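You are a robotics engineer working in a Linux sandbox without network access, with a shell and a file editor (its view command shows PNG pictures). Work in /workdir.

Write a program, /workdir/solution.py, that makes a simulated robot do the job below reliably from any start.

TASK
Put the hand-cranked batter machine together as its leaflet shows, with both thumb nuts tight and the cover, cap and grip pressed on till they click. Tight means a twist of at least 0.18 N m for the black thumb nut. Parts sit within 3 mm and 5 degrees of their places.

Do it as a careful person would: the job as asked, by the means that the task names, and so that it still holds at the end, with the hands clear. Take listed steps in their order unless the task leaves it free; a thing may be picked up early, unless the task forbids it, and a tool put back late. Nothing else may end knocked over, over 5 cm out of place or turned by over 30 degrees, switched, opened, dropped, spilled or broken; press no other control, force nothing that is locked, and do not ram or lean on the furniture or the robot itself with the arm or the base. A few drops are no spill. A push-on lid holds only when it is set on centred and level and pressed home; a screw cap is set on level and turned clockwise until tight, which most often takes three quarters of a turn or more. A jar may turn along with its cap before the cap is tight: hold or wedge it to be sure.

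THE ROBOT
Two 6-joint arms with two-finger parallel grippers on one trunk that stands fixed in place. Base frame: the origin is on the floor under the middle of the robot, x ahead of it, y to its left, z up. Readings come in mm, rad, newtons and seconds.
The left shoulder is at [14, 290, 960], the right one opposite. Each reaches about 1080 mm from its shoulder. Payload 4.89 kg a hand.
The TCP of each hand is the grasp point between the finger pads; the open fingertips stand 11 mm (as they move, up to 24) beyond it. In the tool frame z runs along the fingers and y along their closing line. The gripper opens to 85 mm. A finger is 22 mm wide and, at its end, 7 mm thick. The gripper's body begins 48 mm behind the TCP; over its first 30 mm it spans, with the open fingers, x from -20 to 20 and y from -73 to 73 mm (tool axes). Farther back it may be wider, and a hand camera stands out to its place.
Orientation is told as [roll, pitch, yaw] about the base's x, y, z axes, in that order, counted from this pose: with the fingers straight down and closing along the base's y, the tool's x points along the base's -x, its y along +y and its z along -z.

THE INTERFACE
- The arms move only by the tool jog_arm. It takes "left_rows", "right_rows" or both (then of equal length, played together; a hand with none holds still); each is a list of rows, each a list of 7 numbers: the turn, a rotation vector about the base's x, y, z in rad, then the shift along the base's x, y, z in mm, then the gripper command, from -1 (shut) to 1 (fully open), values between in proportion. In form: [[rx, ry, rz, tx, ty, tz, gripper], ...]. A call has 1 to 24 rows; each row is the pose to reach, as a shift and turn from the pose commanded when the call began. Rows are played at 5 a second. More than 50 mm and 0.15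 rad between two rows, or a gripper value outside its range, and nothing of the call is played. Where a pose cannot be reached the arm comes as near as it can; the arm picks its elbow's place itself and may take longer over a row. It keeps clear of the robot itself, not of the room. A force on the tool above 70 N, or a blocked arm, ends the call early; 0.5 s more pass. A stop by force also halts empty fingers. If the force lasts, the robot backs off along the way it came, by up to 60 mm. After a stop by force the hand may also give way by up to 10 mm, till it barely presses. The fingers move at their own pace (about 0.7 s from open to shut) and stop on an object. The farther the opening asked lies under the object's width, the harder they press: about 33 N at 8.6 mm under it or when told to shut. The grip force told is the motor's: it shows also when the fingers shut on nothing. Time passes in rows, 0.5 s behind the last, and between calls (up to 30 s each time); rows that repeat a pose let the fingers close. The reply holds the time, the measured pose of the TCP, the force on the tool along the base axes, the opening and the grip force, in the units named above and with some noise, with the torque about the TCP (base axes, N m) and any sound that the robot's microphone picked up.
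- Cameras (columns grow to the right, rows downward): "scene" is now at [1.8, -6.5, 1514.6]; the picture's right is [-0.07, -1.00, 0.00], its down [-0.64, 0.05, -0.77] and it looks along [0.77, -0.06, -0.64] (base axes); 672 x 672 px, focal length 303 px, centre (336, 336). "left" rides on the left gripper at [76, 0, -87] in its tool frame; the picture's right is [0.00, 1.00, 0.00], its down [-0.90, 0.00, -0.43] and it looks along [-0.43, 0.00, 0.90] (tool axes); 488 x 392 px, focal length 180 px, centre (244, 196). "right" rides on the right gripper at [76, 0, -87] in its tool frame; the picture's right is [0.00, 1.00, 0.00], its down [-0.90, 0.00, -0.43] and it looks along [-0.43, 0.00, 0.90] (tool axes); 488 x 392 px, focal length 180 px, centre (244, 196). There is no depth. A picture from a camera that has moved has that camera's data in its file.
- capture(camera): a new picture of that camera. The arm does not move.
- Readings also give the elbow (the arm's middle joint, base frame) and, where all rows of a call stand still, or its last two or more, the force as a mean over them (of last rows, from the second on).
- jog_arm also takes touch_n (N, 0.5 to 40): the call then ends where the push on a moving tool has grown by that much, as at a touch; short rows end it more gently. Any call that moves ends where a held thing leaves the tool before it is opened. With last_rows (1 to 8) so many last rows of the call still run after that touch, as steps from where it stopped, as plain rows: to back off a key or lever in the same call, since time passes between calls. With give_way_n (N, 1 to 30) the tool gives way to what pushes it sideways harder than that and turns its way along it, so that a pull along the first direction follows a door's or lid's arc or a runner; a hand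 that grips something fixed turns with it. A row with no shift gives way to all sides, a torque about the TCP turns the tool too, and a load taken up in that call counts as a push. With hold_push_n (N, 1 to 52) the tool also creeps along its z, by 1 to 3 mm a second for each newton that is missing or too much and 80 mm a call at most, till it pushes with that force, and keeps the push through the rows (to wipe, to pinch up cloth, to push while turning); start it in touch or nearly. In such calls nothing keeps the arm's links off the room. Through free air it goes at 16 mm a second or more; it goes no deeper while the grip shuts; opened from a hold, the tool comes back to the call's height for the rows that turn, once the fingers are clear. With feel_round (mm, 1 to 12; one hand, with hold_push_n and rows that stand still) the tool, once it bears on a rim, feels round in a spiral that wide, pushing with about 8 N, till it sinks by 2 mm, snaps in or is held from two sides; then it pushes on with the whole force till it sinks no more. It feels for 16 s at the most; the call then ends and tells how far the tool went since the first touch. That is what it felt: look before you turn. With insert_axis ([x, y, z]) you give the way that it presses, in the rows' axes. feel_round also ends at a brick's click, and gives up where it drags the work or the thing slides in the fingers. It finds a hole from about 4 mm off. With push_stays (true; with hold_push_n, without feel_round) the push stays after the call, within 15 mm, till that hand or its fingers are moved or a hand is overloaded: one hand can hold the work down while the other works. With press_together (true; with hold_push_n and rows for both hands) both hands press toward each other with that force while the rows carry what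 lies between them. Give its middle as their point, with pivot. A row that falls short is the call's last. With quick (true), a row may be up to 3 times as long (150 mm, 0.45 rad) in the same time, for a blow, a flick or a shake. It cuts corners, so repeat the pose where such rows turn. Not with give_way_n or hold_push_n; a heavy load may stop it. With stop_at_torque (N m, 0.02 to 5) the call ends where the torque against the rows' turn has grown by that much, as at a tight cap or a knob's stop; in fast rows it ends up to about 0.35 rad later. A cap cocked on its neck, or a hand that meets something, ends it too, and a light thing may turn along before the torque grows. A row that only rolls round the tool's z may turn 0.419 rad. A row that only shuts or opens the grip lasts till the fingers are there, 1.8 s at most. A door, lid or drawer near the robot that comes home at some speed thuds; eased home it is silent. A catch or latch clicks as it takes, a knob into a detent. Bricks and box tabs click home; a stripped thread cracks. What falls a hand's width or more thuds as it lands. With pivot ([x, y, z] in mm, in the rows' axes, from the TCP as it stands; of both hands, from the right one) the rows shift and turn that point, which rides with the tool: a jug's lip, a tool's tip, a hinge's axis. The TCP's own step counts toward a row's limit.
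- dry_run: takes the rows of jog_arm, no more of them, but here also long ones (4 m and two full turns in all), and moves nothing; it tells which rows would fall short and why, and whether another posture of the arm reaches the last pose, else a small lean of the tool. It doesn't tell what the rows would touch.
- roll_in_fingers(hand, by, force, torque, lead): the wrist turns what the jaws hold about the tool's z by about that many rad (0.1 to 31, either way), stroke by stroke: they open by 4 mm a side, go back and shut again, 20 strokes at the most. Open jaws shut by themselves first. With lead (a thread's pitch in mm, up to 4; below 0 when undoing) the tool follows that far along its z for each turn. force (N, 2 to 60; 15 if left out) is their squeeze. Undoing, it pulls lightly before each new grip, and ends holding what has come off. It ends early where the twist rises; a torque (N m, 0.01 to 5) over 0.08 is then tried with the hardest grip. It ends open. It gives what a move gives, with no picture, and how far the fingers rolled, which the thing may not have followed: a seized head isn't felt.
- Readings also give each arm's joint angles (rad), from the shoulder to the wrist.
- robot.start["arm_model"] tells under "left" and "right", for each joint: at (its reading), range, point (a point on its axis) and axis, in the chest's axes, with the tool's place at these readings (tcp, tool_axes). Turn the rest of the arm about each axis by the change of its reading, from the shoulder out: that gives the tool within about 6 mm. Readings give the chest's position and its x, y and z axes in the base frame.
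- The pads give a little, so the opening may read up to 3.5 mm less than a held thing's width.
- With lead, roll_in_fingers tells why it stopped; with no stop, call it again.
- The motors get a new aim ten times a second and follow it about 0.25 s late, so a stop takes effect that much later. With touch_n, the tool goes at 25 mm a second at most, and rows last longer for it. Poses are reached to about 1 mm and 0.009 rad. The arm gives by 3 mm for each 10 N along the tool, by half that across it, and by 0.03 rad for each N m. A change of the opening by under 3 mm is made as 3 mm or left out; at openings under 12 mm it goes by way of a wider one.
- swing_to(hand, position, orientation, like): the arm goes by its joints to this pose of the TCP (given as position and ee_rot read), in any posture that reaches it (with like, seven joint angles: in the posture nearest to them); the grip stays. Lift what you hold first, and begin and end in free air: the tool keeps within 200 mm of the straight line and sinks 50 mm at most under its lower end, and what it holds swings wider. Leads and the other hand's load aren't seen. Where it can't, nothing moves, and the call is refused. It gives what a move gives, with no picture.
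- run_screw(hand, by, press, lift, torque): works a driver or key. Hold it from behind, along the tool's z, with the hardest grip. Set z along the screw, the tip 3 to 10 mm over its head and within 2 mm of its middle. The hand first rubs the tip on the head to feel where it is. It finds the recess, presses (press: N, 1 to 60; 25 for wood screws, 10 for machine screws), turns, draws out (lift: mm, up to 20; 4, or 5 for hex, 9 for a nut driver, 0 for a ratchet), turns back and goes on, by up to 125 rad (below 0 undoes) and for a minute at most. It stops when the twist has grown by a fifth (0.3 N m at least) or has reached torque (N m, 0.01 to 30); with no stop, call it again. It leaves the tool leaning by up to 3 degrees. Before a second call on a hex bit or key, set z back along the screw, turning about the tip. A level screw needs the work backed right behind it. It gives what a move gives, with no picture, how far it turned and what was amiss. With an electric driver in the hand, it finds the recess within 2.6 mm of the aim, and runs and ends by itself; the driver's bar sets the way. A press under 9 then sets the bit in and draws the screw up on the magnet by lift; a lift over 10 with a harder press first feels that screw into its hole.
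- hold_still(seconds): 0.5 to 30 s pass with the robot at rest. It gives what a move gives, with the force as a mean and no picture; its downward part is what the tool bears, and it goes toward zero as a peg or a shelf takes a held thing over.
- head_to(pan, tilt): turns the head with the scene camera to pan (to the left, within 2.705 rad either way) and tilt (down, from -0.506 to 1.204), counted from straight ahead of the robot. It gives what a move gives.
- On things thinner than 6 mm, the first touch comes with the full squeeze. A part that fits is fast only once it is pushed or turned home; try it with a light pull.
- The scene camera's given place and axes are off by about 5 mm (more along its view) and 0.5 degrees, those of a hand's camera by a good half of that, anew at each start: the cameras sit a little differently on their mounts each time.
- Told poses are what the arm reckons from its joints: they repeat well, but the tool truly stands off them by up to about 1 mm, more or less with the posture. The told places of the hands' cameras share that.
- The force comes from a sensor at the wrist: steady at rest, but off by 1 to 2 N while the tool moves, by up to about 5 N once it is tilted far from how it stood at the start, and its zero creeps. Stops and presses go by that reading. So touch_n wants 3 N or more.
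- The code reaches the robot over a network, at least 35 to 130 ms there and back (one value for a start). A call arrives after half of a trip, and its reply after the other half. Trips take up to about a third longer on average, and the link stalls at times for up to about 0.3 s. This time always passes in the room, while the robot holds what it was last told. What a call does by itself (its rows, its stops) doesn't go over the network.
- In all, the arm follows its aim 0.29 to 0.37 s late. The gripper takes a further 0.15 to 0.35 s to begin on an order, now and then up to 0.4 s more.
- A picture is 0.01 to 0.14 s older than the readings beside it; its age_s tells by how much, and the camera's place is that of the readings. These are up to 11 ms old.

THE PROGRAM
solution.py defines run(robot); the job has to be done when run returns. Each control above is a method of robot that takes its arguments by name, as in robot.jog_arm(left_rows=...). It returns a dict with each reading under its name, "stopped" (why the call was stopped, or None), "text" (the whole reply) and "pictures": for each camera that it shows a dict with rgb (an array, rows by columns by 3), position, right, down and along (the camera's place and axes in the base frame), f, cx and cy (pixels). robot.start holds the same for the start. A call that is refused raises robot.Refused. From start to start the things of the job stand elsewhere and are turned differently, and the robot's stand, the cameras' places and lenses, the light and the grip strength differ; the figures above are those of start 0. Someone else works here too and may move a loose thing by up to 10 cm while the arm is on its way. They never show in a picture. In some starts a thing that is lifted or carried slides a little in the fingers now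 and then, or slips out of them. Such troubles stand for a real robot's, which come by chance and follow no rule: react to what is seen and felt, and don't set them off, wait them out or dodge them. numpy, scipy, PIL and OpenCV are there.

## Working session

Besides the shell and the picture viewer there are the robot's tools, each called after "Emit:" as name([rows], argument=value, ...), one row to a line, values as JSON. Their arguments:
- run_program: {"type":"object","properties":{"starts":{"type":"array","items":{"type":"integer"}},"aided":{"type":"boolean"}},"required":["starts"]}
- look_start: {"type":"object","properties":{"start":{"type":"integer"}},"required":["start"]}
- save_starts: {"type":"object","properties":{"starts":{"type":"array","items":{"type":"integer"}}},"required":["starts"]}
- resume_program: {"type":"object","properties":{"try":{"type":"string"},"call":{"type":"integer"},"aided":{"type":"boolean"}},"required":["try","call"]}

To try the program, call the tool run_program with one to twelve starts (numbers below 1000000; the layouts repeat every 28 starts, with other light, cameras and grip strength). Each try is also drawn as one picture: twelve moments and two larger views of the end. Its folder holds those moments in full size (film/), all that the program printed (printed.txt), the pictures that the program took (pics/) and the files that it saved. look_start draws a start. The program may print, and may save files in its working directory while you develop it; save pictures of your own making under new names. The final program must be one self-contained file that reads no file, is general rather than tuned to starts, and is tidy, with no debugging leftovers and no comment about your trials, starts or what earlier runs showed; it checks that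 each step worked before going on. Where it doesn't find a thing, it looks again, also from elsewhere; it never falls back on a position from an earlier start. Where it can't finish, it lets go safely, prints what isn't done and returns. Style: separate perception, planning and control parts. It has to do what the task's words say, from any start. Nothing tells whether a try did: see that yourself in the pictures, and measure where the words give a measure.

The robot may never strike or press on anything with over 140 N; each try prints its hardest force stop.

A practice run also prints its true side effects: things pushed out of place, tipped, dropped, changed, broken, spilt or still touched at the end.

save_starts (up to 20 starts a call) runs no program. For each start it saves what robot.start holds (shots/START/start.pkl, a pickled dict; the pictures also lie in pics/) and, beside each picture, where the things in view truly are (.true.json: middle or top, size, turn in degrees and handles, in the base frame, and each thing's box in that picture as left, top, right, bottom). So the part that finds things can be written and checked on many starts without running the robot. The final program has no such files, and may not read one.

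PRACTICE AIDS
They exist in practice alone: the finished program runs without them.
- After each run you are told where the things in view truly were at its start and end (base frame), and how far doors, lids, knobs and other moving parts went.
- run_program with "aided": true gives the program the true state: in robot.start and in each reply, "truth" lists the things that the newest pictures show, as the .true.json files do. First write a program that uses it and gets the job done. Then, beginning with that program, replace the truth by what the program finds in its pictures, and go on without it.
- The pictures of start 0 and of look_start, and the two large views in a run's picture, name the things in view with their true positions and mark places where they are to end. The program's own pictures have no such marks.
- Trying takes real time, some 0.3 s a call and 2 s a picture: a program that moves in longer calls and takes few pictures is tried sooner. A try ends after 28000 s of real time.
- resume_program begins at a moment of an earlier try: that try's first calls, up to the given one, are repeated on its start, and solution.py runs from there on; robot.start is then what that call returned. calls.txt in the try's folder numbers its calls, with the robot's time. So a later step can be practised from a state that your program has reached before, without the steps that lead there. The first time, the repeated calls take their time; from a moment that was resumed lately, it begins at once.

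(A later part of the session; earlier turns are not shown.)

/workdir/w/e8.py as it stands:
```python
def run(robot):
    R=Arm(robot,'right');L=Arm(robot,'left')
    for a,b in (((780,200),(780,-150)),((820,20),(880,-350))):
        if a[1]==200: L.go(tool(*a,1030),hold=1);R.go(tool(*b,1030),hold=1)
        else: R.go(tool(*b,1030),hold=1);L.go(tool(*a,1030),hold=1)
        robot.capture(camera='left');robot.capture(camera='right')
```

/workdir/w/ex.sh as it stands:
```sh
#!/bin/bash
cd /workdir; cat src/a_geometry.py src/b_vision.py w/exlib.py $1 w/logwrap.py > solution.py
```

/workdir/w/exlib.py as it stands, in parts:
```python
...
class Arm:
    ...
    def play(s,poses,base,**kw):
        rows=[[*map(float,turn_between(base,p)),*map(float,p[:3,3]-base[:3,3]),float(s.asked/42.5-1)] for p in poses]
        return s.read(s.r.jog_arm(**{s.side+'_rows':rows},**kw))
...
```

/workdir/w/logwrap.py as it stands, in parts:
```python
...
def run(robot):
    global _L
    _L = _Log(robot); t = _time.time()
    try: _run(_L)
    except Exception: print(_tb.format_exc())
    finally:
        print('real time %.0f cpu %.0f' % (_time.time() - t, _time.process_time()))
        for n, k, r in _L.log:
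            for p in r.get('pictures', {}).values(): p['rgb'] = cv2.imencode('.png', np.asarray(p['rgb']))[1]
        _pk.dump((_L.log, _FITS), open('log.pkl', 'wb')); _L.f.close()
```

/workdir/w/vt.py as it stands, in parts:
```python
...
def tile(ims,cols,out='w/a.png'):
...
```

Emit:
run_program(starts=[1,2,3,4,5,6,7,8,9,10,11,12], aided=true)

```text
start 1: the program ran to its end; ended at 0 s after 1 calls; force stops 0; side effects: none; picture: runs/013_start1/film.png
truly, at the start (base frame, mm): batter machine stand middle [790.0, -32.0, 813.0], turned -110.0 degrees; enamel batter bowl middle [738.0, 290.0, 786.0], turned -77.0 degrees; gear bridge middle [908.0, 252.0, 762.0], turned -88.0 degrees; paddle beater middle [936.0, -300.0, 809.0], turned -112.0 degrees; small gear middle [624.0, -194.0, 746.0], turned -70.0 degrees; paddle beater middle [906.0, -375.0, 809.0], turned -112.0 degrees; small gear middle [688.0, -209.0, 746.0], turned -89.0 degrees; large gear middle [667.0, -301.0, 764.0], turned -107.0 degrees; crank arm middle [639.0, 118.0, 755.0], turned -88.0 degrees; black thumb nut middle [649.0, 20.0, 748.0], turned -91.0 degrees; black thumb nut middle [650.0, -47.0, 748.0], turned -107.0 degrees; gear cover middle [798.0, -376.0, 754.0], turned -93.0 degrees; red hub cap middle [932.0, -149.0, 747.0], turned -86.0 degrees; wooden crank grip middle [646.0, -124.0, 758.0], turned -82.0 degrees
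truly, at the end (base frame, mm): batter machine stand middle [790.0, -32.0, 813.0], turned -110.0 degrees; enamel batter bowl middle [738.0, 290.0, 786.0], turned -77.0 degrees; gear bridge middle [908.0, 252.0, 762.0], turned -88.0 degrees; paddle beater middle [936.0, -300.0, 809.0], turned -112.0 degrees; small gear middle [624.0, -194.0, 746.0], turned -70.0 degrees; paddle beater middle [906.0, -375.0, 809.0], turned -112.0 degrees; small gear middle [688.0, -209.0, 746.0], turned -89.0 degrees; large gear middle [667.0, -301.0, 764.0], turned -107.0 degrees; crank arm middle [639.0, 118.0, 755.0], turned -88.0 degrees; black thumb nut middle [649.0, 20.0, 748.0], turned -91.0 degrees; black thumb nut middle [650.0, -47.0, 748.0], turned -107.0 degrees; gear cover middle [798.0, -376.0, 754.0], turned -93.0 degrees; red hub cap middle [932.0, -149.0, 747.0], turned -86.0 degrees; wooden crank grip middle [646.0, -124.0, 758.0], turned -82.0 degrees
REFUSED jog_arm 1.0023529411764707 is not a number from -1 to 1
Traceback (most recent call last):
  File "solution.py", line 567, in run
    try: _run(_L)
         ~~~~^^^^
  File "solution.py", line 529, in run
    if a[1]==200: L.go(tool(*a,1030),hold=1);R.go(tool(*b,1030),hold=1)
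                  ~~~~^^^^^^^^^^^^^^^^^^^^^^
  File "solution.py", line 496, in go
    r=s.play(path[i:i+24],base,**kw);base=path[i:i+24][-1]
  File "solution.py", line 485, in play
    return s.read(s.r.jog_arm(**{s.side+'_rows':rows},**kw))
                  ~~~~~~~~~~~^^^^^^^^^^^^^^^^^^^^^^^^^^^^^^
  File "solution.py", line 541, in call
    try: r = getattr(s._r, name)(**kw)
             ~~~~~~~~~~~~~~~~~~~^^^^^^
Refused: 1.0023529411764707 is not a number from -1 to 1

real time 0 cpu 0

start 2: the program ran to its end; ended at 0 s after 1 calls; force stops 0; side effects: none; picture: runs/013_start2/film.png
truly, at the start (base frame, mm): batter machine stand middle [800.0, -39.0, 813.0], turned -85.0 degrees; enamel batter bowl middle [728.0, 260.0, 786.0], turned -88.0 degrees; gear bridge middle [909.0, 251.0, 762.0], turned -103.0 degrees; paddle beater middle [901.0, -312.0, 809.0], turned -97.0 degrees; small gear middle [668.0, -221.0, 746.0], turned -90.0 degrees; paddle beater middle [892.0, -393.0, 809.0], turned -97.0 degrees; small gear middle [739.0, -236.0, 746.0], turned -96.0 degrees; large gear middle [638.0, -296.0, 764.0], turned -74.0 degrees; crank arm middle [635.0, 121.0, 755.0], turned -110.0 degrees; black thumb nut middle [619.0, 9.0, 748.0], turned -114.0 degrees; black thumb nut middle [676.0, -71.0, 748.0], turned -81.0 degrees; gear cover middle [729.0, -376.0, 754.0], turned -86.0 degrees; red hub cap middle [696.0, -147.0, 747.0], turned -100.0 degrees; wooden crank grip middle [642.0, -154.0, 758.0], turned -114.0 degrees; drying rest middle [909.0, 251.0, 746.0], turned -103.0 degrees; beater holder middle [897.0, -353.0, 792.0], turned -97.0 degrees
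truly, at the end (base frame, mm): batter machine stand middle [800.0, -39.0, 813.0], turned -85.0 degrees; enamel batter bowl middle [728.0, 260.0, 786.0], turned -88.0 degrees; gear bridge middle [909.0, 251.0, 762.0], turned -103.0 degrees; paddle beater middle [901.0, -312.0, 809.0], turned -97.0 degrees; small gear middle [668.0, -221.0, 746.0], turned -90.0 degrees; paddle beater middle [892.0, -393.0, 809.0], turned -97.0 degrees; small gear middle [739.0, -236.0, 746.0], turned -96.0 degrees; large gear middle [638.0, -296.0, 764.0], turned -74.0 degrees; crank arm middle [635.0, 121.0, 755.0], turned -110.0 degrees; black thumb nut middle [619.0, 9.0, 748.0], turned -114.0 degrees; black thumb nut middle [676.0, -71.0, 748.0], turned -81.0 degrees; gear cover middle [729.0, -376.0, 754.0], turned -86.0 degrees; red hub cap middle [696.0, -147.0, 747.0], turned -100.0 degrees; wooden crank grip middle [642.0, -154.0, 758.0], turned -114.0 degrees; drying rest middle [909.0, 251.0, 746.0], turned -103.0 degrees; beater holder middle [897.0, -353.0, 792.0], turned -97.0 degrees
REFUSED jog_arm 1.0047058823529413 is not a number from -1 to 1
Traceback (most recent call last):
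  File "solution.py", line 567, in run
    try: _run(_L)
         ~~~~^^^^
  File "solution.py", line 529, in run
    if a[1]==200: L.go(tool(*a,1030),hold=1);R.go(tool(*b,1030),hold=1)
                  ~~~~^^^^^^^^^^^^^^^^^^^^^^
  File "solution.py", line 496, in go
    r=s.play(path[i:i+24],base,**kw);base=path[i:i+24][-1]
  File "solution.py", line 485, in play
    return s.read(s.r.jog_arm(**{s.side+'_rows':rows},**kw))
                  ~~~~~~~~~~~^^^^^^^^^^^^^^^^^^^^^^^^^^^^^^
  File "solution.py", line 541, in call
    try: r = getattr(s._r, name)(**kw)
             ~~~~~~~~~~~~~~~~~~~^^^^^^
Refused: 1.0047058823529413 is not a number from -1 to 1

real time 0 cpu 0

start 3: the program ran to its end; ended at 0 s after 1 calls; force stops 0; side effects: none; picture: runs/013_start3/film.png
truly, at the start (base frame, mm): batter machine stand middle [756.0, -25.0, 813.0], turned -90.0 degrees; enamel batter bowl middle [687.0, 260.0, 786.0], turned -100.0 degrees; gear bridge middle [890.0, 253.0, 762.0], turned -72.0 degrees; paddle beater middle [998.0, -322.0, 809.0], turned -90.0 degrees; small gear middle [652.0, -190.0, 746.0], turned -75.0 degrees; paddle beater middle [998.0, -403.0, 809.0], turned -90.0 degrees; small gear middle [744.0, -205.0, 746.0], turned -75.0 degrees; large gear middle [680.0, -329.0, 764.0], turned -114.0 degrees; crank arm middle [642.0, 109.0, 755.0], turned -68.0 degrees; black thumb nut middle [653.0, 19.0, 748.0], turned -101.0 degrees; black thumb nut middle [626.0, -71.0, 748.0], turned -86.0 degrees; gear cover middle [895.0, -255.0, 754.0], turned -81.0 degrees; red hub cap middle [885.0, -142.0, 747.0], turned -73.0 degrees; wooden crank grip middle [633.0, -130.0, 758.0], turned -82.0 degrees
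truly, at the end (base frame, mm): batter machine stand middle [756.0, -25.0, 813.0], turned -90.0 degrees; enamel batter bowl middle [687.0, 260.0, 786.0], turned -100.0 degrees; gear bridge middle [890.0, 253.0, 762.0], turned -72.0 degrees; paddle beater middle [998.0, -322.0, 809.0], turned -90.0 degrees; small gear middle [652.0, -190.0, 746.0], turned -75.0 degrees; paddle beater middle [998.0, -403.0, 809.0], turned -90.0 degrees; small gear middle [744.0, -205.0, 746.0], turned -75.0 degrees; large gear middle [680.0, -329.0, 764.0], turned -114.0 degrees; crank arm middle [642.0, 109.0, 755.0], turned -68.0 degrees; black thumb nut middle [653.0, 19.0, 748.0], turned -101.0 degrees; black thumb nut middle [626.0, -71.0, 748.0], turned -86.0 degrees; gear cover middle [895.0, -255.0, 754.0], turned -81.0 degrees; red hub cap middle [885.0, -142.0, 747.0], turned -73.0 degrees; wooden crank grip middle [633.0, -130.0, 758.0], turned -82.0 degrees
REFUSED jog_arm 1.0023529411764707 is not a number from -1 to 1
Traceback (most recent call last):
  File "solution.py", line 567, in run
    try: _run(_L)
         ~~~~^^^^
  File "solution.py", line 529, in run
    if a[1]==200: L.go(tool(*a,1030),hold=1);R.go(tool(*b,1030),hold=1)
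                  ~~~~^^^^^^^^^^^^^^^^^^^^^^
  File "solution.py", line 496, in go
    r=s.play(path[i:i+24],base,**kw);base=path[i:i+24][-1]
  File "solution.py", line 485, in play
    return s.read(s.r.jog_arm(**{s.side+'_rows':rows},**kw))
                  ~~~~~~~~~~~^^^^^^^^^^^^^^^^^^^^^^^^^^^^^^
  File "solution.py", line 541, in call
    try: r = getattr(s._r, name)(**kw)
             ~~~~~~~~~~~~~~~~~~~^^^^^^
Refused: 1.0023529411764707 is not a number from -1 to 1

real time 0 cpu 0

start 4: the program ran to its end; ended at 0 s after 1 calls; force stops 0; side effects: none; picture: runs/013_start4/film.png
truly, at the start (base frame, mm): batter machine stand middle [772.0, -30.0, 813.0], turned -77.0 degrees; enamel batter bowl middle [706.0, 231.0, 786.0], turned -74.0 degrees; gear bridge middle [875.0, 263.0, 762.0], turned -90.0 degrees; paddle beater middle [976.0, -289.0, 809.0], turned -88.0 degrees; small gear middle [640.0, -183.0, 746.0], turned -69.0 degrees; paddle beater middle [978.0, -370.0, 809.0], turned -88.0 degrees; small gear middle [700.0, -230.0, 746.0], turned -77.0 degrees; large gear middle [674.0, -339.0, 764.0], turned -107.0 degrees; crank arm middle [619.0, 74.0, 755.0], turned -79.0 degrees; black thumb nut middle [651.0, -6.0, 748.0], turned -92.0 degrees; black thumb nut middle [634.0, -66.0, 748.0], turned -77.0 degrees; gear cover middle [833.0, -305.0, 754.0], turned -93.0 degrees; red hub cap middle [923.0, -205.0, 747.0], turned -71.0 degrees; wooden crank grip middle [638.0, -116.0, 758.0], turned -82.0 degrees
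truly, at the end (base frame, mm): batter machine stand middle [772.0, -30.0, 813.0], turned -77.0 degrees; enamel batter bowl middle [706.0, 231.0, 786.0], turned -74.0 degrees; gear bridge middle [875.0, 263.0, 762.0], turned -90.0 degrees; paddle beater middle [976.0, -289.0, 809.0], turned -88.0 degrees; small gear middle [640.0, -183.0, 746.0], turned -69.0 degrees; paddle beater middle [978.0, -370.0, 809.0], turned -88.0 degrees; small gear middle [700.0, -230.0, 746.0], turned -77.0 degrees; large gear middle [674.0, -339.0, 764.0], turned -107.0 degrees; crank arm middle [619.0, 74.0, 755.0], turned -79.0 degrees; black thumb nut middle [651.0, -6.0, 748.0], turned -92.0 degrees; black thumb nut middle [634.0, -66.0, 748.0], turned -77.0 degrees; gear cover middle [833.0, -305.0, 754.0], turned -93.0 degrees; red hub cap middle [923.0, -205.0, 747.0], turned -71.0 degrees; wooden crank grip middle [638.0, -116.0, 758.0], turned -82.0 degrees
REFUSED jog_arm 1.0023529411764707 is not a number from -1 to 1
Traceback (most recent call last):
  File "solution.py", line 567, in run
    try: _run(_L)
         ~~~~^^^^
  File "solution.py", line 529, in run
    if a[1]==200: L.go(tool(*a,1030),hold=1);R.go(tool(*b,1030),hold=1)
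                  ~~~~^^^^^^^^^^^^^^^^^^^^^^
  File "solution.py", line 496, in go
    r=s.play(path[i:i+24],base,**kw);base=path[i:i+24][-1]
  File "solution.py", line 485, in play
    return s.read(s.r.jog_arm(**{s.side+'_rows':rows},**kw))
                  ~~~~~~~~~~~^^^^^^^^^^^^^^^^^^^^^^^^^^^^^^
  File "solution.py", line 541, in call
    try: r = getattr(s._r, name)(**kw)
             ~~~~~~~~~~~~~~~~~~~^^^^^^
Refused: 1.0023529411764707 is not a number from -1 to 1

real time 0 cpu 0

start 5: the program ran to its end; ended at 0 s after 1 calls; force stops 0; side effects: none; picture: runs/013_start5/film.png
truly, at the start (base frame, mm): batter machine stand middle [765.0, -35.0, 813.0], turned -81.0 degrees; enamel batter bowl middle [690.0, 238.0, 786.0], turned -93.0 degrees; gear bridge middle [903.0, 259.0, 762.0], turned -107.0 degrees; paddle beater middle [944.0, -342.0, 809.0], turned -84.0 degrees; small gear middle [635.0, -203.0, 746.0], turned -93.0 degrees; paddle beater middle [953.0, -423.0, 809.0], turned -84.0 degrees; small gear middle [696.0, -208.0, 746.0], turned -80.0 degrees; large gear middle [641.0, -295.0, 764.0], turned -69.0 degrees; crank arm middle [650.0, 87.0, 755.0], turned -89.0 degrees; black thumb nut middle [638.0, 9.0, 748.0], turned -94.0 degrees; black thumb nut middle [628.0, -60.0, 748.0], turned -88.0 degrees; gear cover middle [773.0, -319.0, 754.0], turned -62.0 degrees; red hub cap middle [922.0, -187.0, 747.0], turned -85.0 degrees; wooden crank grip middle [641.0, -156.0, 758.0], turned -86.0 degrees
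truly, at the end (base frame, mm): batter machine stand middle [765.0, -35.0, 813.0], turned -81.0 degrees; enamel batter bowl middle [690.0, 238.0, 786.0], turned -93.0 degrees; gear bridge middle [903.0, 259.0, 762.0], turned -107.0 degrees; paddle beater middle [944.0, -342.0, 809.0], turned -84.0 degrees; small gear middle [635.0, -203.0, 746.0], turned -93.0 degrees; paddle beater middle [953.0, -423.0, 809.0], turned -84.0 degrees; small gear middle [696.0, -208.0, 746.0], turned -80.0 degrees; large gear middle [641.0, -295.0, 764.0], turned -69.0 degrees; crank arm middle [650.0, 87.0, 755.0], turned -89.0 degrees; black thumb nut middle [638.0, 9.0, 748.0], turned -94.0 degrees; black thumb nut middle [628.0, -60.0, 748.0], turned -88.0 degrees; gear cover middle [773.0, -319.0, 754.0], turned -62.0 degrees; red hub cap middle [922.0, -187.0, 747.0], turned -85.0 degrees; wooden crank grip middle [641.0, -156.0, 758.0], turned -86.0 degrees
REFUSED jog_arm 1.0023529411764707 is not a number from -1 to 1
Traceback (most recent call last):
  File "solution.py", line 567, in run
    try: _run(_L)
         ~~~~^^^^
  File "solution.py", line 529, in run
    if a[1]==200: L.go(tool(*a,1030),hold=1);R.go(tool(*b,1030),hold=1)
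                  ~~~~^^^^^^^^^^^^^^^^^^^^^^
  File "solution.py", line 496, in go
    r=s.play(path[i:i+24],base,**kw);base=path[i:i+24][-1]
  File "solution.py", line 485, in play
    return s.read(s.r.jog_arm(**{s.side+'_rows':rows},**kw))
                  ~~~~~~~~~~~^^^^^^^^^^^^^^^^^^^^^^^^^^^^^^
  File "solution.py", line 541, in call
    try: r = getattr(s._r, name)(**kw)
             ~~~~~~~~~~~~~~~~~~~^^^^^^
Refused: 1.0023529411764707 is not a number from -1 to 1

real time 0 cpu 0

start 6: the program ran to its end; ended at 0 s after 1 calls; force stops 0; side effects: none; picture: runs/013_start6/film.png
truly, at the start (base frame, mm): batter machine stand middle [763.0, -2.0, 813.0], turned -90.0 degrees; enamel batter bowl middle [709.0, 260.0, 786.0], turned -78.0 degrees; gear bridge middle [900.0, 213.0, 762.0], turned -92.0 degrees; paddle beater middle [881.0, -335.0, 809.0], turned -95.0 degrees; small gear middle [630.0, -199.0, 746.0], turned -82.0 degrees; paddle beater middle [875.0, -416.0, 809.0], turned -95.0 degrees; small gear middle [787.0, -164.0, 746.0], turned -89.0 degrees; large gear middle [685.0, -329.0, 764.0], turned -84.0 degrees; crank arm middle [613.0, 106.0, 755.0], turned -102.0 degrees; black thumb nut middle [654.0, -1.0, 748.0], turned -103.0 degrees; black thumb nut middle [653.0, -56.0, 748.0], turned -101.0 degrees; gear cover middle [898.0, -207.0, 754.0], turned -77.0 degrees; red hub cap middle [699.0, -242.0, 747.0], turned -122.0 degrees; wooden crank grip middle [605.0, -53.0, 758.0], turned -94.0 degrees; beater holder middle [878.0, -376.0, 792.0], turned -95.0 degrees; samovar urn middle [786.0, -695.0, 796.0], turned -90.0 degrees
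truly, at the end (base frame, mm): batter machine stand middle [763.0, -2.0, 813.0], turned -90.0 degrees; enamel batter bowl middle [709.0, 260.0, 786.0], turned -78.0 degrees; gear bridge middle [900.0, 213.0, 762.0], turned -92.0 degrees; paddle beater middle [881.0, -335.0, 809.0], turned -95.0 degrees; small gear middle [630.0, -199.0, 746.0], turned -82.0 degrees; paddle beater middle [875.0, -416.0, 809.0], turned -95.0 degrees; small gear middle [787.0, -164.0, 746.0], turned -89.0 degrees; large gear middle [685.0, -329.0, 764.0], turned -84.0 degrees; crank arm middle [613.0, 106.0, 755.0], turned -102.0 degrees; black thumb nut middle [654.0, -1.0, 748.0], turned -103.0 degrees; black thumb nut middle [653.0, -56.0, 748.0], turned -101.0 degrees; gear cover middle [898.0, -207.0, 754.0], turned -77.0 degrees; red hub cap middle [699.0, -242.0, 747.0], turned -122.0 degrees; wooden crank grip middle [605.0, -53.0, 758.0], turned -94.0 degrees; beater holder middle [878.0, -376.0, 792.0], turned -95.0 degrees; samovar urn middle [786.0, -695.0, 796.0], turned -90.0 degrees
REFUSED jog_arm 1.0047058823529413 is not a number from -1 to 1
Traceback (most recent call last):
  File "solution.py", line 567, in run
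    try: _run(_L)
         ~~~~^^^^
  File "solution.py", line 529, in run
    if a[1]==200: L.go(tool(*a,1030),hold=1);R.go(tool(*b,1030),hold=1)
                  ~~~~^^^^^^^^^^^^^^^^^^^^^^
  File "solution.py", line 496, in go
    r=s.play(path[i:i+24],base,**kw);base=path[i:i+24][-1]
  File "solution.py", line 485, in play
    return s.read(s.r.jog_arm(**{s.side+'_rows':rows},**kw))
                  ~~~~~~~~~~~^^^^^^^^^^^^^^^^^^^^^^^^^^^^^^
  File "solution.py", line 541, in call
    try: r = getattr(s._r, name)(**kw)
             ~~~~~~~~~~~~~~~~~~~^^^^^^
Refused: 1.0047058823529413 is not a number from -1 to 1

real time 0 cpu 0

start 7: the program ran to its end; ended at 0 s after 1 calls; force stops 0; side effects: none; picture: runs/013_start7/film.png
truly, at the start (base frame, mm): batter machine stand middle [806.0, -52.0, 813.0], turned -92.0 degrees; enamel batter bowl middle [680.0, 216.0, 786.0], turned -88.0 degrees; gear bridge middle [877.0, 276.0, 762.0], turned -86.0 degrees; paddle beater middle [919.0, -241.0, 809.0], turned -103.0 degrees; small gear middle [665.0, -203.0, 746.0], turned -106.0 degrees; paddle beater middle [901.0, -321.0, 809.0], turned -103.0 degrees; small gear middle [721.0, -228.0, 746.0], turned -88.0 degrees; large gear middle [675.0, -348.0, 764.0], turned -100.0 degrees; crank arm middle [701.0, 24.0, 755.0], turned -95.0 degrees; black thumb nut middle [690.0, -117.0, 748.0], turned -93.0 degrees; black thumb nut middle [622.0, -6.0, 748.0], turned -91.0 degrees; gear cover middle [765.0, -331.0, 754.0], turned -88.0 degrees; red hub cap middle [812.0, -238.0, 747.0], turned -118.0 degrees; wooden crank grip middle [627.0, -122.0, 758.0], turned -76.0 degrees
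truly, at the end (base frame, mm): batter machine stand middle [806.0, -52.0, 813.0], turned -92.0 degrees; enamel batter bowl middle [680.0, 216.0, 786.0], turned -88.0 degrees; gear bridge middle [877.0, 276.0, 762.0], turned -86.0 degrees; paddle beater middle [919.0, -241.0, 809.0], turned -103.0 degrees; small gear middle [665.0, -203.0, 746.0], turned -106.0 degrees; paddle beater middle [901.0, -321.0, 809.0], turned -103.0 degrees; small gear middle [721.0, -228.0, 746.0], turned -88.0 degrees; large gear middle [675.0, -348.0, 764.0], turned -100.0 degrees; crank arm middle [701.0, 24.0, 755.0], turned -95.0 degrees; black thumb nut middle [690.0, -117.0, 748.0], turned -93.0 degrees; black thumb nut middle [622.0, -6.0, 748.0], turned -91.0 degrees; gear cover middle [765.0, -331.0, 754.0], turned -88.0 degrees; red hub cap middle [812.0, -238.0, 747.0], turned -118.0 degrees; wooden crank grip middle [627.0, -122.0, 758.0], turned -76.0 degrees
REFUSED jog_arm 1.0023529411764707 is not a number from -1 to 1
Traceback (most recent call last):
  File "solution.py", line 567, in run
    try: _run(_L)
         ~~~~^^^^
  File "solution.py", line 529, in run
    if a[1]==200: L.go(tool(*a,1030),hold=1);R.go(tool(*b,1030),hold=1)
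                  ~~~~^^^^^^^^^^^^^^^^^^^^^^
  File "solution.py", line 496, in go
    r=s.play(path[i:i+24],base,**kw);base=path[i:i+24][-1]
  File "solution.py", line 485, in play
    return s.read(s.r.jog_arm(**{s.side+'_rows':rows},**kw))
                  ~~~~~~~~~~~^^^^^^^^^^^^^^^^^^^^^^^^^^^^^^
  File "solution.py", line 541, in call
    try: r = getattr(s._r, name)(**kw)
             ~~~~~~~~~~~~~~~~~~~^^^^^^
Refused: 1.0023529411764707 is not a number from -1 to 1

real time 0 cpu 1

start 8: the program ran to its end; ended at 0 s after 1 calls; force stops 0; side effects: none; picture: runs/013_start8/film.png
truly, at the start (base frame, mm): batter machine stand middle [805.0, -35.0, 813.0], turned -100.0 degrees; enamel batter bowl middle [685.0, 239.0, 786.0], turned -82.0 degrees; gear bridge middle [910.0, 274.0, 762.0], turned -95.0 degrees; paddle beater middle [944.0, -313.0, 809.0], turned -70.0 degrees; small gear middle [631.0, -216.0, 746.0], turned -62.0 degrees; paddle beater middle [972.0, -389.0, 809.0], turned -70.0 degrees; small gear middle [705.0, -225.0, 746.0], turned -73.0 degrees; large gear middle [636.0, -297.0, 764.0], turned -70.0 degrees; crank arm middle [620.0, 76.0, 755.0], turned -89.0 degrees; black thumb nut middle [672.0, -4.0, 748.0], turned -74.0 degrees; black thumb nut middle [652.0, -53.0, 748.0], turned -101.0 degrees; gear cover middle [775.0, -358.0, 754.0], turned -100.0 degrees; red hub cap middle [851.0, -248.0, 747.0], turned -108.0 degrees; wooden crank grip middle [636.0, -161.0, 758.0], turned -112.0 degrees; drying rest middle [910.0, 274.0, 746.0], turned -95.0 degrees
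truly, at the end (base frame, mm): batter machine stand middle [805.0, -35.0, 813.0], turned -100.0 degrees; enamel batter bowl middle [685.0, 239.0, 786.0], turned -82.0 degrees; gear bridge middle [910.0, 274.0, 762.0], turned -95.0 degrees; paddle beater middle [944.0, -313.0, 809.0], turned -70.0 degrees; small gear middle [631.0, -216.0, 746.0], turned -62.0 degrees; paddle beater middle [972.0, -389.0, 809.0], turned -70.0 degrees; small gear middle [705.0, -225.0, 746.0], turned -73.0 degrees; large gear middle [636.0, -297.0, 764.0], turned -70.0 degrees; crank arm middle [620.0, 76.0, 755.0], turned -89.0 degrees; black thumb nut middle [672.0, -4.0, 748.0], turned -74.0 degrees; black thumb nut middle [652.0, -53.0, 748.0], turned -101.0 degrees; gear cover middle [775.0, -358.0, 754.0], turned -100.0 degrees; red hub cap middle [851.0, -248.0, 747.0], turned -108.0 degrees; wooden crank grip middle [636.0, -161.0, 758.0], turned -112.0 degrees; drying rest middle [910.0, 274.0, 746.0], turned -95.0 degrees
REFUSED jog_arm 1.0047058823529413 is not a number from -1 to 1
Traceback (most recent call last):
  File "solution.py", line 567, in run
    try: _run(_L)
         ~~~~^^^^
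  File "solution.py", line 529, in run
    if a[1]==200: L.go(tool(*a,1030),hold=1);R.go(tool(*b,1030),hold=1)
                  ~~~~^^^^^^^^^^^^^^^^^^^^^^
  File "solution.py", line 496, in go
    r=s.play(path[i:i+24],base,**kw);base=path[i:i+24][-1]
  File "solution.py", line 485, in play
    return s.read(s.r.jog_arm(**{s.side+'_rows':rows},**kw))
                  ~~~~~~~~~~~^^^^^^^^^^^^^^^^^^^^^^^^^^^^^^
  File "solution.py", line 541, in call
    try: r = getattr(s._r, name)(**kw)
             ~~~~~~~~~~~~~~~~~~~^^^^^^
Refused: 1.0047058823529413 is not a number from -1 to 1

real time 0 cpu 0

start 9: the program ran to its end; ended at 0 s after 1 calls; force stops 0; side effects: none; picture: runs/013_start9/film.png
truly, at the start (base frame, mm): batter machine stand middle [791.0, -33.0, 813.0], turned -81.0 degrees; enamel batter bowl middle [715.0, 231.0, 786.0], turned -89.0 degrees; gear bridge middle [880.0, 265.0, 762.0], turned -94.0 degrees; paddle beater middle [902.0, -335.0, 809.0], turned -62.0 degrees; small gear middle [680.0, -239.0, 746.0], turned -70.0 degrees; paddle beater middle [940.0, -407.0, 809.0], turned -62.0 degrees; small gear middle [757.0, -202.0, 746.0], turned -82.0 degrees; large gear middle [652.0, -332.0, 764.0], turned -115.0 degrees; crank arm middle [667.0, 76.0, 755.0], turned -101.0 degrees; black thumb nut middle [649.0, -12.0, 748.0], turned -88.0 degrees; black thumb nut middle [660.0, -65.0, 748.0], turned -72.0 degrees; gear cover middle [757.0, -352.0, 754.0], turned -78.0 degrees; red hub cap middle [805.0, -233.0, 747.0], turned -127.0 degrees; wooden crank grip middle [654.0, -120.0, 758.0], turned -91.0 degrees; beater holder middle [921.0, -371.0, 792.0], turned -62.0 degrees; drying rest middle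 [880.0, 265.0, 746.0], turned -94.0 degrees
truly, at the end (base frame, mm): batter machine stand middle [791.0, -33.0, 813.0], turned -81.0 degrees; enamel batter bowl middle [715.0, 231.0, 786.0], turned -89.0 degrees; gear bridge middle [880.0, 265.0, 762.0], turned -94.0 degrees; paddle beater middle [902.0, -335.0, 809.0], turned -62.0 degrees; small gear middle [680.0, -239.0, 746.0], turned -70.0 degrees; paddle beater middle [940.0, -407.0, 809.0], turned -62.0 degrees; small gear middle [757.0, -202.0, 746.0], turned -82.0 degrees; large gear middle [652.0, -332.0, 764.0], turned -115.0 degrees; crank arm middle [667.0, 76.0, 755.0], turned -101.0 degrees; black thumb nut middle [649.0, -12.0, 748.0], turned -88.0 degrees; black thumb nut middle [660.0, -65.0, 748.0], turned -72.0 degrees; gear cover middle [757.0, -352.0, 754.0], turned -78.0 degrees; red hub cap middle [805.0, -233.0, 747.0], turned -127.0 degrees; wooden crank grip middle [654.0, -120.0, 758.0], turned -91.0 degrees; beater holder middle [921.0, -371.0, 792.0], turned -62.0 degrees; drying rest middle [880.0, 265.0, 746.0], turned -94.0 degrees
REFUSED jog_arm 1.0023529411764707 is not a number from -1 to 1
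Traceback (most recent call last):
  File "solution.py", line 567, in run
    try: _run(_L)
         ~~~~^^^^
  File "solution.py", line 529, in run
    if a[1]==200: L.go(tool(*a,1030),hold=1);R.go(tool(*b,1030),hold=1)
                  ~~~~^^^^^^^^^^^^^^^^^^^^^^
  File "solution.py", line 496, in go
    r=s.play(path[i:i+24],base,**kw);base=path[i:i+24][-1]
  File "solution.py", line 485, in play
    return s.read(s.r.jog_arm(**{s.side+'_rows':rows},**kw))
                  ~~~~~~~~~~~^^^^^^^^^^^^^^^^^^^^^^^^^^^^^^
  File "solution.py", line 541, in call
    try: r = getattr(s._r, name)(**kw)
             ~~~~~~~~~~~~~~~~~~~^^^^^^
Refused: 1.0023529411764707 is not a number from -1 to 1

real time 0 cpu 1

start 10: the program ran to its end; ended at 9 s after 8 calls; force stops 0; side effects: none; picture: runs/013_start10/film.png
truly, at the start (base frame, mm): batter machine stand middle [823.0, -25.0, 813.0], turned -95.0 degrees; enamel batter bowl middle [740.0, 216.0, 786.0], turned -84.0 degrees; gear bridge middle [905.0, 260.0, 762.0], turned -88.0 degrees; paddle beater middle [956.0, -325.0, 809.0], turned -73.0 degrees; small gear middle [704.0, -100.0, 746.0], turned -103.0 degrees; paddle beater middle [980.0, -403.0, 809.0], turned -73.0 degrees; small gear middle [659.0, -233.0, 746.0], turned -97.0 degrees; large gear middle [648.0, -319.0, 764.0], turned -109.0 degrees; crank arm middle [703.0, 68.0, 755.0], turned -69.0 degrees; black thumb nut middle [700.0, -33.0, 748.0], turned -70.0 degrees; black thumb nut middle [613.0, 7.0, 748.0], turned -77.0 degrees; gear cover middle [798.0, -344.0, 754.0], turned -75.0 degrees; red hub cap middle [868.0, -204.0, 747.0], turned -78.0 degrees; wooden crank grip middle [653.0, -77.0, 758.0],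 turned -84.0 degrees; drying rest middle [905.0, 260.0, 746.0], turned -88.0 degrees; samovar urn middle [786.0, -695.0, 796.0], turned -90.0 degrees
truly, at the end (base frame, mm): batter machine stand middle [823.0, -25.0, 813.0], turned -95.0 degrees; enamel batter bowl middle [740.0, 216.0, 786.0], turned -84.0 degrees; gear bridge middle [905.0, 260.0, 762.0], turned -88.0 degrees; paddle beater middle [956.0, -325.0, 809.0], turned -73.0 degrees; small gear middle [704.0, -100.0, 746.0], turned -103.0 degrees; paddle beater middle [980.0, -403.0, 809.0], turned -73.0 degrees; small gear middle [659.0, -233.0, 746.0], turned -97.0 degrees; large gear middle [648.0, -319.0, 764.0], turned -109.0 degrees; crank arm middle [703.0, 68.0, 755.0], turned -69.0 degrees; black thumb nut middle [700.0, -33.0, 748.0], turned -70.0 degrees; black thumb nut middle [613.0, 7.0, 748.0], turned -77.0 degrees; gear cover middle [798.0, -344.0, 754.0], turned -75.0 degrees; red hub cap middle [868.0, -204.0, 747.0], turned -78.0 degrees; wooden crank grip middle [653.0, -77.0, 758.0], turned -84.0 degrees; beater holder middle [968.0, -364.0, 792.0], turned -73.0 degrees; batter machine leaflet middle [1121.0, -4.0, 873.0], turned -84.0 degrees
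real time 8 cpu 0

start 11: the program ran to its end; ended at 0 s after 1 calls; force stops 0; side effects: none; picture: runs/013_start11/film.png
truly, at the start (base frame, mm): batter machine stand middle [782.0, -22.0, 813.0], turned -89.0 degrees; enamel batter bowl middle [699.0, 274.0, 786.0], turned -77.0 degrees; gear bridge middle [926.0, 110.0, 762.0], turned -82.0 degrees; paddle beater middle [922.0, -321.0, 809.0], turned -62.0 degrees; small gear middle [634.0, -210.0, 746.0], turned -87.0 degrees; paddle beater middle [960.0, -392.0, 809.0], turned -62.0 degrees; small gear middle [742.0, -185.0, 746.0], turned -84.0 degrees; large gear middle [654.0, -319.0, 764.0], turned -120.0 degrees; crank arm middle [659.0, 68.0, 755.0], turned -111.0 degrees; black thumb nut middle [652.0, -9.0, 748.0], turned -121.0 degrees; black thumb nut middle [667.0, -69.0, 748.0], turned -97.0 degrees; gear cover middle [760.0, -334.0, 754.0], turned -85.0 degrees; red hub cap middle [913.0, -122.0, 747.0], turned -110.0 degrees; wooden crank grip middle [684.0, -215.0, 758.0], turned -114.0 degrees; beater holder middle [941.0, -357.0, 792.0], turned -62.0 degrees
truly, at the end (base frame, mm): batter machine stand middle [782.0, -22.0, 813.0], turned -89.0 degrees; enamel batter bowl middle [699.0, 274.0, 786.0], turned -77.0 degrees; gear bridge middle [926.0, 110.0, 762.0], turned -82.0 degrees; paddle beater middle [922.0, -321.0, 809.0], turned -62.0 degrees; small gear middle [634.0, -210.0, 746.0], turned -87.0 degrees; paddle beater middle [960.0, -392.0, 809.0], turned -62.0 degrees; small gear middle [742.0, -185.0, 746.0], turned -84.0 degrees; large gear middle [654.0, -319.0, 764.0], turned -120.0 degrees; crank arm middle [659.0, 68.0, 755.0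], turned -111.0 degrees; black thumb nut middle [652.0, -9.0, 748.0], turned -121.0 degrees; black thumb nut middle [667.0, -69.0, 748.0], turned -97.0 degrees; gear cover middle [760.0, -334.0, 754.0], turned -85.0 degrees; red hub cap middle [913.0, -122.0, 747.0], turned -110.0 degrees; wooden crank grip middle [684.0, -215.0, 758.0], turned -114.0 degrees; beater holder middle [941.0, -357.0, 792.0], turned -62.0 degrees
REFUSED jog_arm 1.0047058823529413 is not a number from -1 to 1
Traceback (most recent call last):
  File "solution.py", line 567, in run
    try: _run(_L)
         ~~~~^^^^
  File "solution.py", line 529, in run
    if a[1]==200: L.go(tool(*a,1030),hold=1);R.go(tool(*b,1030),hold=1)
                  ~~~~^^^^^^^^^^^^^^^^^^^^^^
  File "solution.py", line 496, in go
    r=s.play(path[i:i+24],base,**kw);base=path[i:i+24][-1]
  File "solution.py", line 485, in play
    return s.read(s.r.jog_arm(**{s.side+'_rows':rows},**kw))
                  ~~~~~~~~~~~^^^^^^^^^^^^^^^^^^^^^^^^^^^^^^
  File "solution.py", line 541, in call
    try: r = getattr(s._r, name)(**kw)
             ~~~~~~~~~~~~~~~~~~~^^^^^^
Refused: 1.0047058823529413 is not a number from -1 to 1

real time 0 cpu 1

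start 12: the program ran to its end; ended at 10 s after 8 calls; force stops 0; side effects: none; picture: runs/013_start12/film.png
truly, at the start (base frame, mm): batter machine stand middle [760.0, 12.0, 813.0], turned -88.0 degrees; enamel batter bowl middle [713.0, 273.0, 786.0], turned -109.0 degrees; gear bridge middle [905.0, 159.0, 762.0], turned -101.0 degrees; paddle beater middle [922.0, -293.0, 809.0], turned -86.0 degrees; small gear middle [629.0, -199.0, 746.0], turned -82.0 degrees; paddle beater middle [928.0, -374.0, 809.0], turned -86.0 degrees; small gear middle [704.0, -179.0, 746.0], turned -59.0 degrees; large gear middle [650.0, -283.0, 764.0], turned -102.0 degrees; crank arm middle [642.0, 101.0, 755.0], turned -85.0 degrees; black thumb nut middle [652.0, 24.0, 748.0], turned -100.0 degrees; black thumb nut middle [762.0, -155.0, 748.0], turned -89.0 degrees; gear cover middle [801.0, -364.0, 754.0], turned -73.0 degrees; red hub cap middle [882.0, -225.0, 747.0], turned -118.0 degrees; wooden crank grip middle [746.0, -235.0, 758.0], turned -64.0 degrees; drying rest middle [905.0, 159.0, 746.0], turned -101.0 degrees
truly, at the end (base frame, mm): batter machine stand middle [760.0, 12.0, 813.0], turned -88.0 degrees; enamel batter bowl middle [713.0, 273.0, 786.0], turned -109.0 degrees; gear bridge middle [905.0, 159.0, 762.0], turned -101.0 degrees; paddle beater middle [922.0, -293.0, 809.0], turned -86.0 degrees; small gear middle [629.0, -199.0, 746.0], turned -82.0 degrees; paddle beater middle [928.0, -374.0, 809.0], turned -86.0 degrees; small gear middle [704.0, -179.0, 746.0], turned -59.0 degrees; large gear middle [650.0, -283.0, 764.0], turned -102.0 degrees; crank arm middle [642.0, 101.0, 755.0], turned -85.0 degrees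; black thumb nut middle [652.0, 24.0, 748.0], turned -100.0 degrees; black thumb nut middle [762.0, -155.0, 748.0], turned -89.0 degrees; gear cover middle [801.0, -364.0, 754.0], turned -73.0 degrees; red hub cap middle [882.0, -225.0, 747.0], turned -118.0 degrees; wooden crank grip middle [746.0, -235.0, 758.0], turned -64.0 degrees; beater holder middle [925.0, -333.0, 792.0], turned -86.0 degrees; drying rest middle [905.0, 159.0, 746.0], turned -101.0 degrees
real time 7 cpu 0
```

```bash
cd /workdir && sed -i 's#float(s.asked/42.5-1)#float(min(1,s.asked/42.5-1))#' w/exlib.py && sed -i "s/print(_tb.format_exc())/note(_tb.format_exc()); print('CRASH', _tb.format_exc().splitlines()[-1])/" w/logwrap.py && w/ex.sh w/e8.py && rm -rf runs/013_start{1,2,3,4,5,6,7,8,9,11} && python3 - <<'E'
import sys;sys.path.insert(0,'/workdir/w')
from vt import *
ims=[]
for i in range(48):
    im=Image.open(f'/workdir/shots/{i}/pics/000_right.png').crop((124,130,364,330)).resize((180,150));ImageDraw.Draw(im).text((2,2),str(i),fill=(255,255,0));ims.append(im)
tile(ims,8)
E
```

```text
(no output)
```

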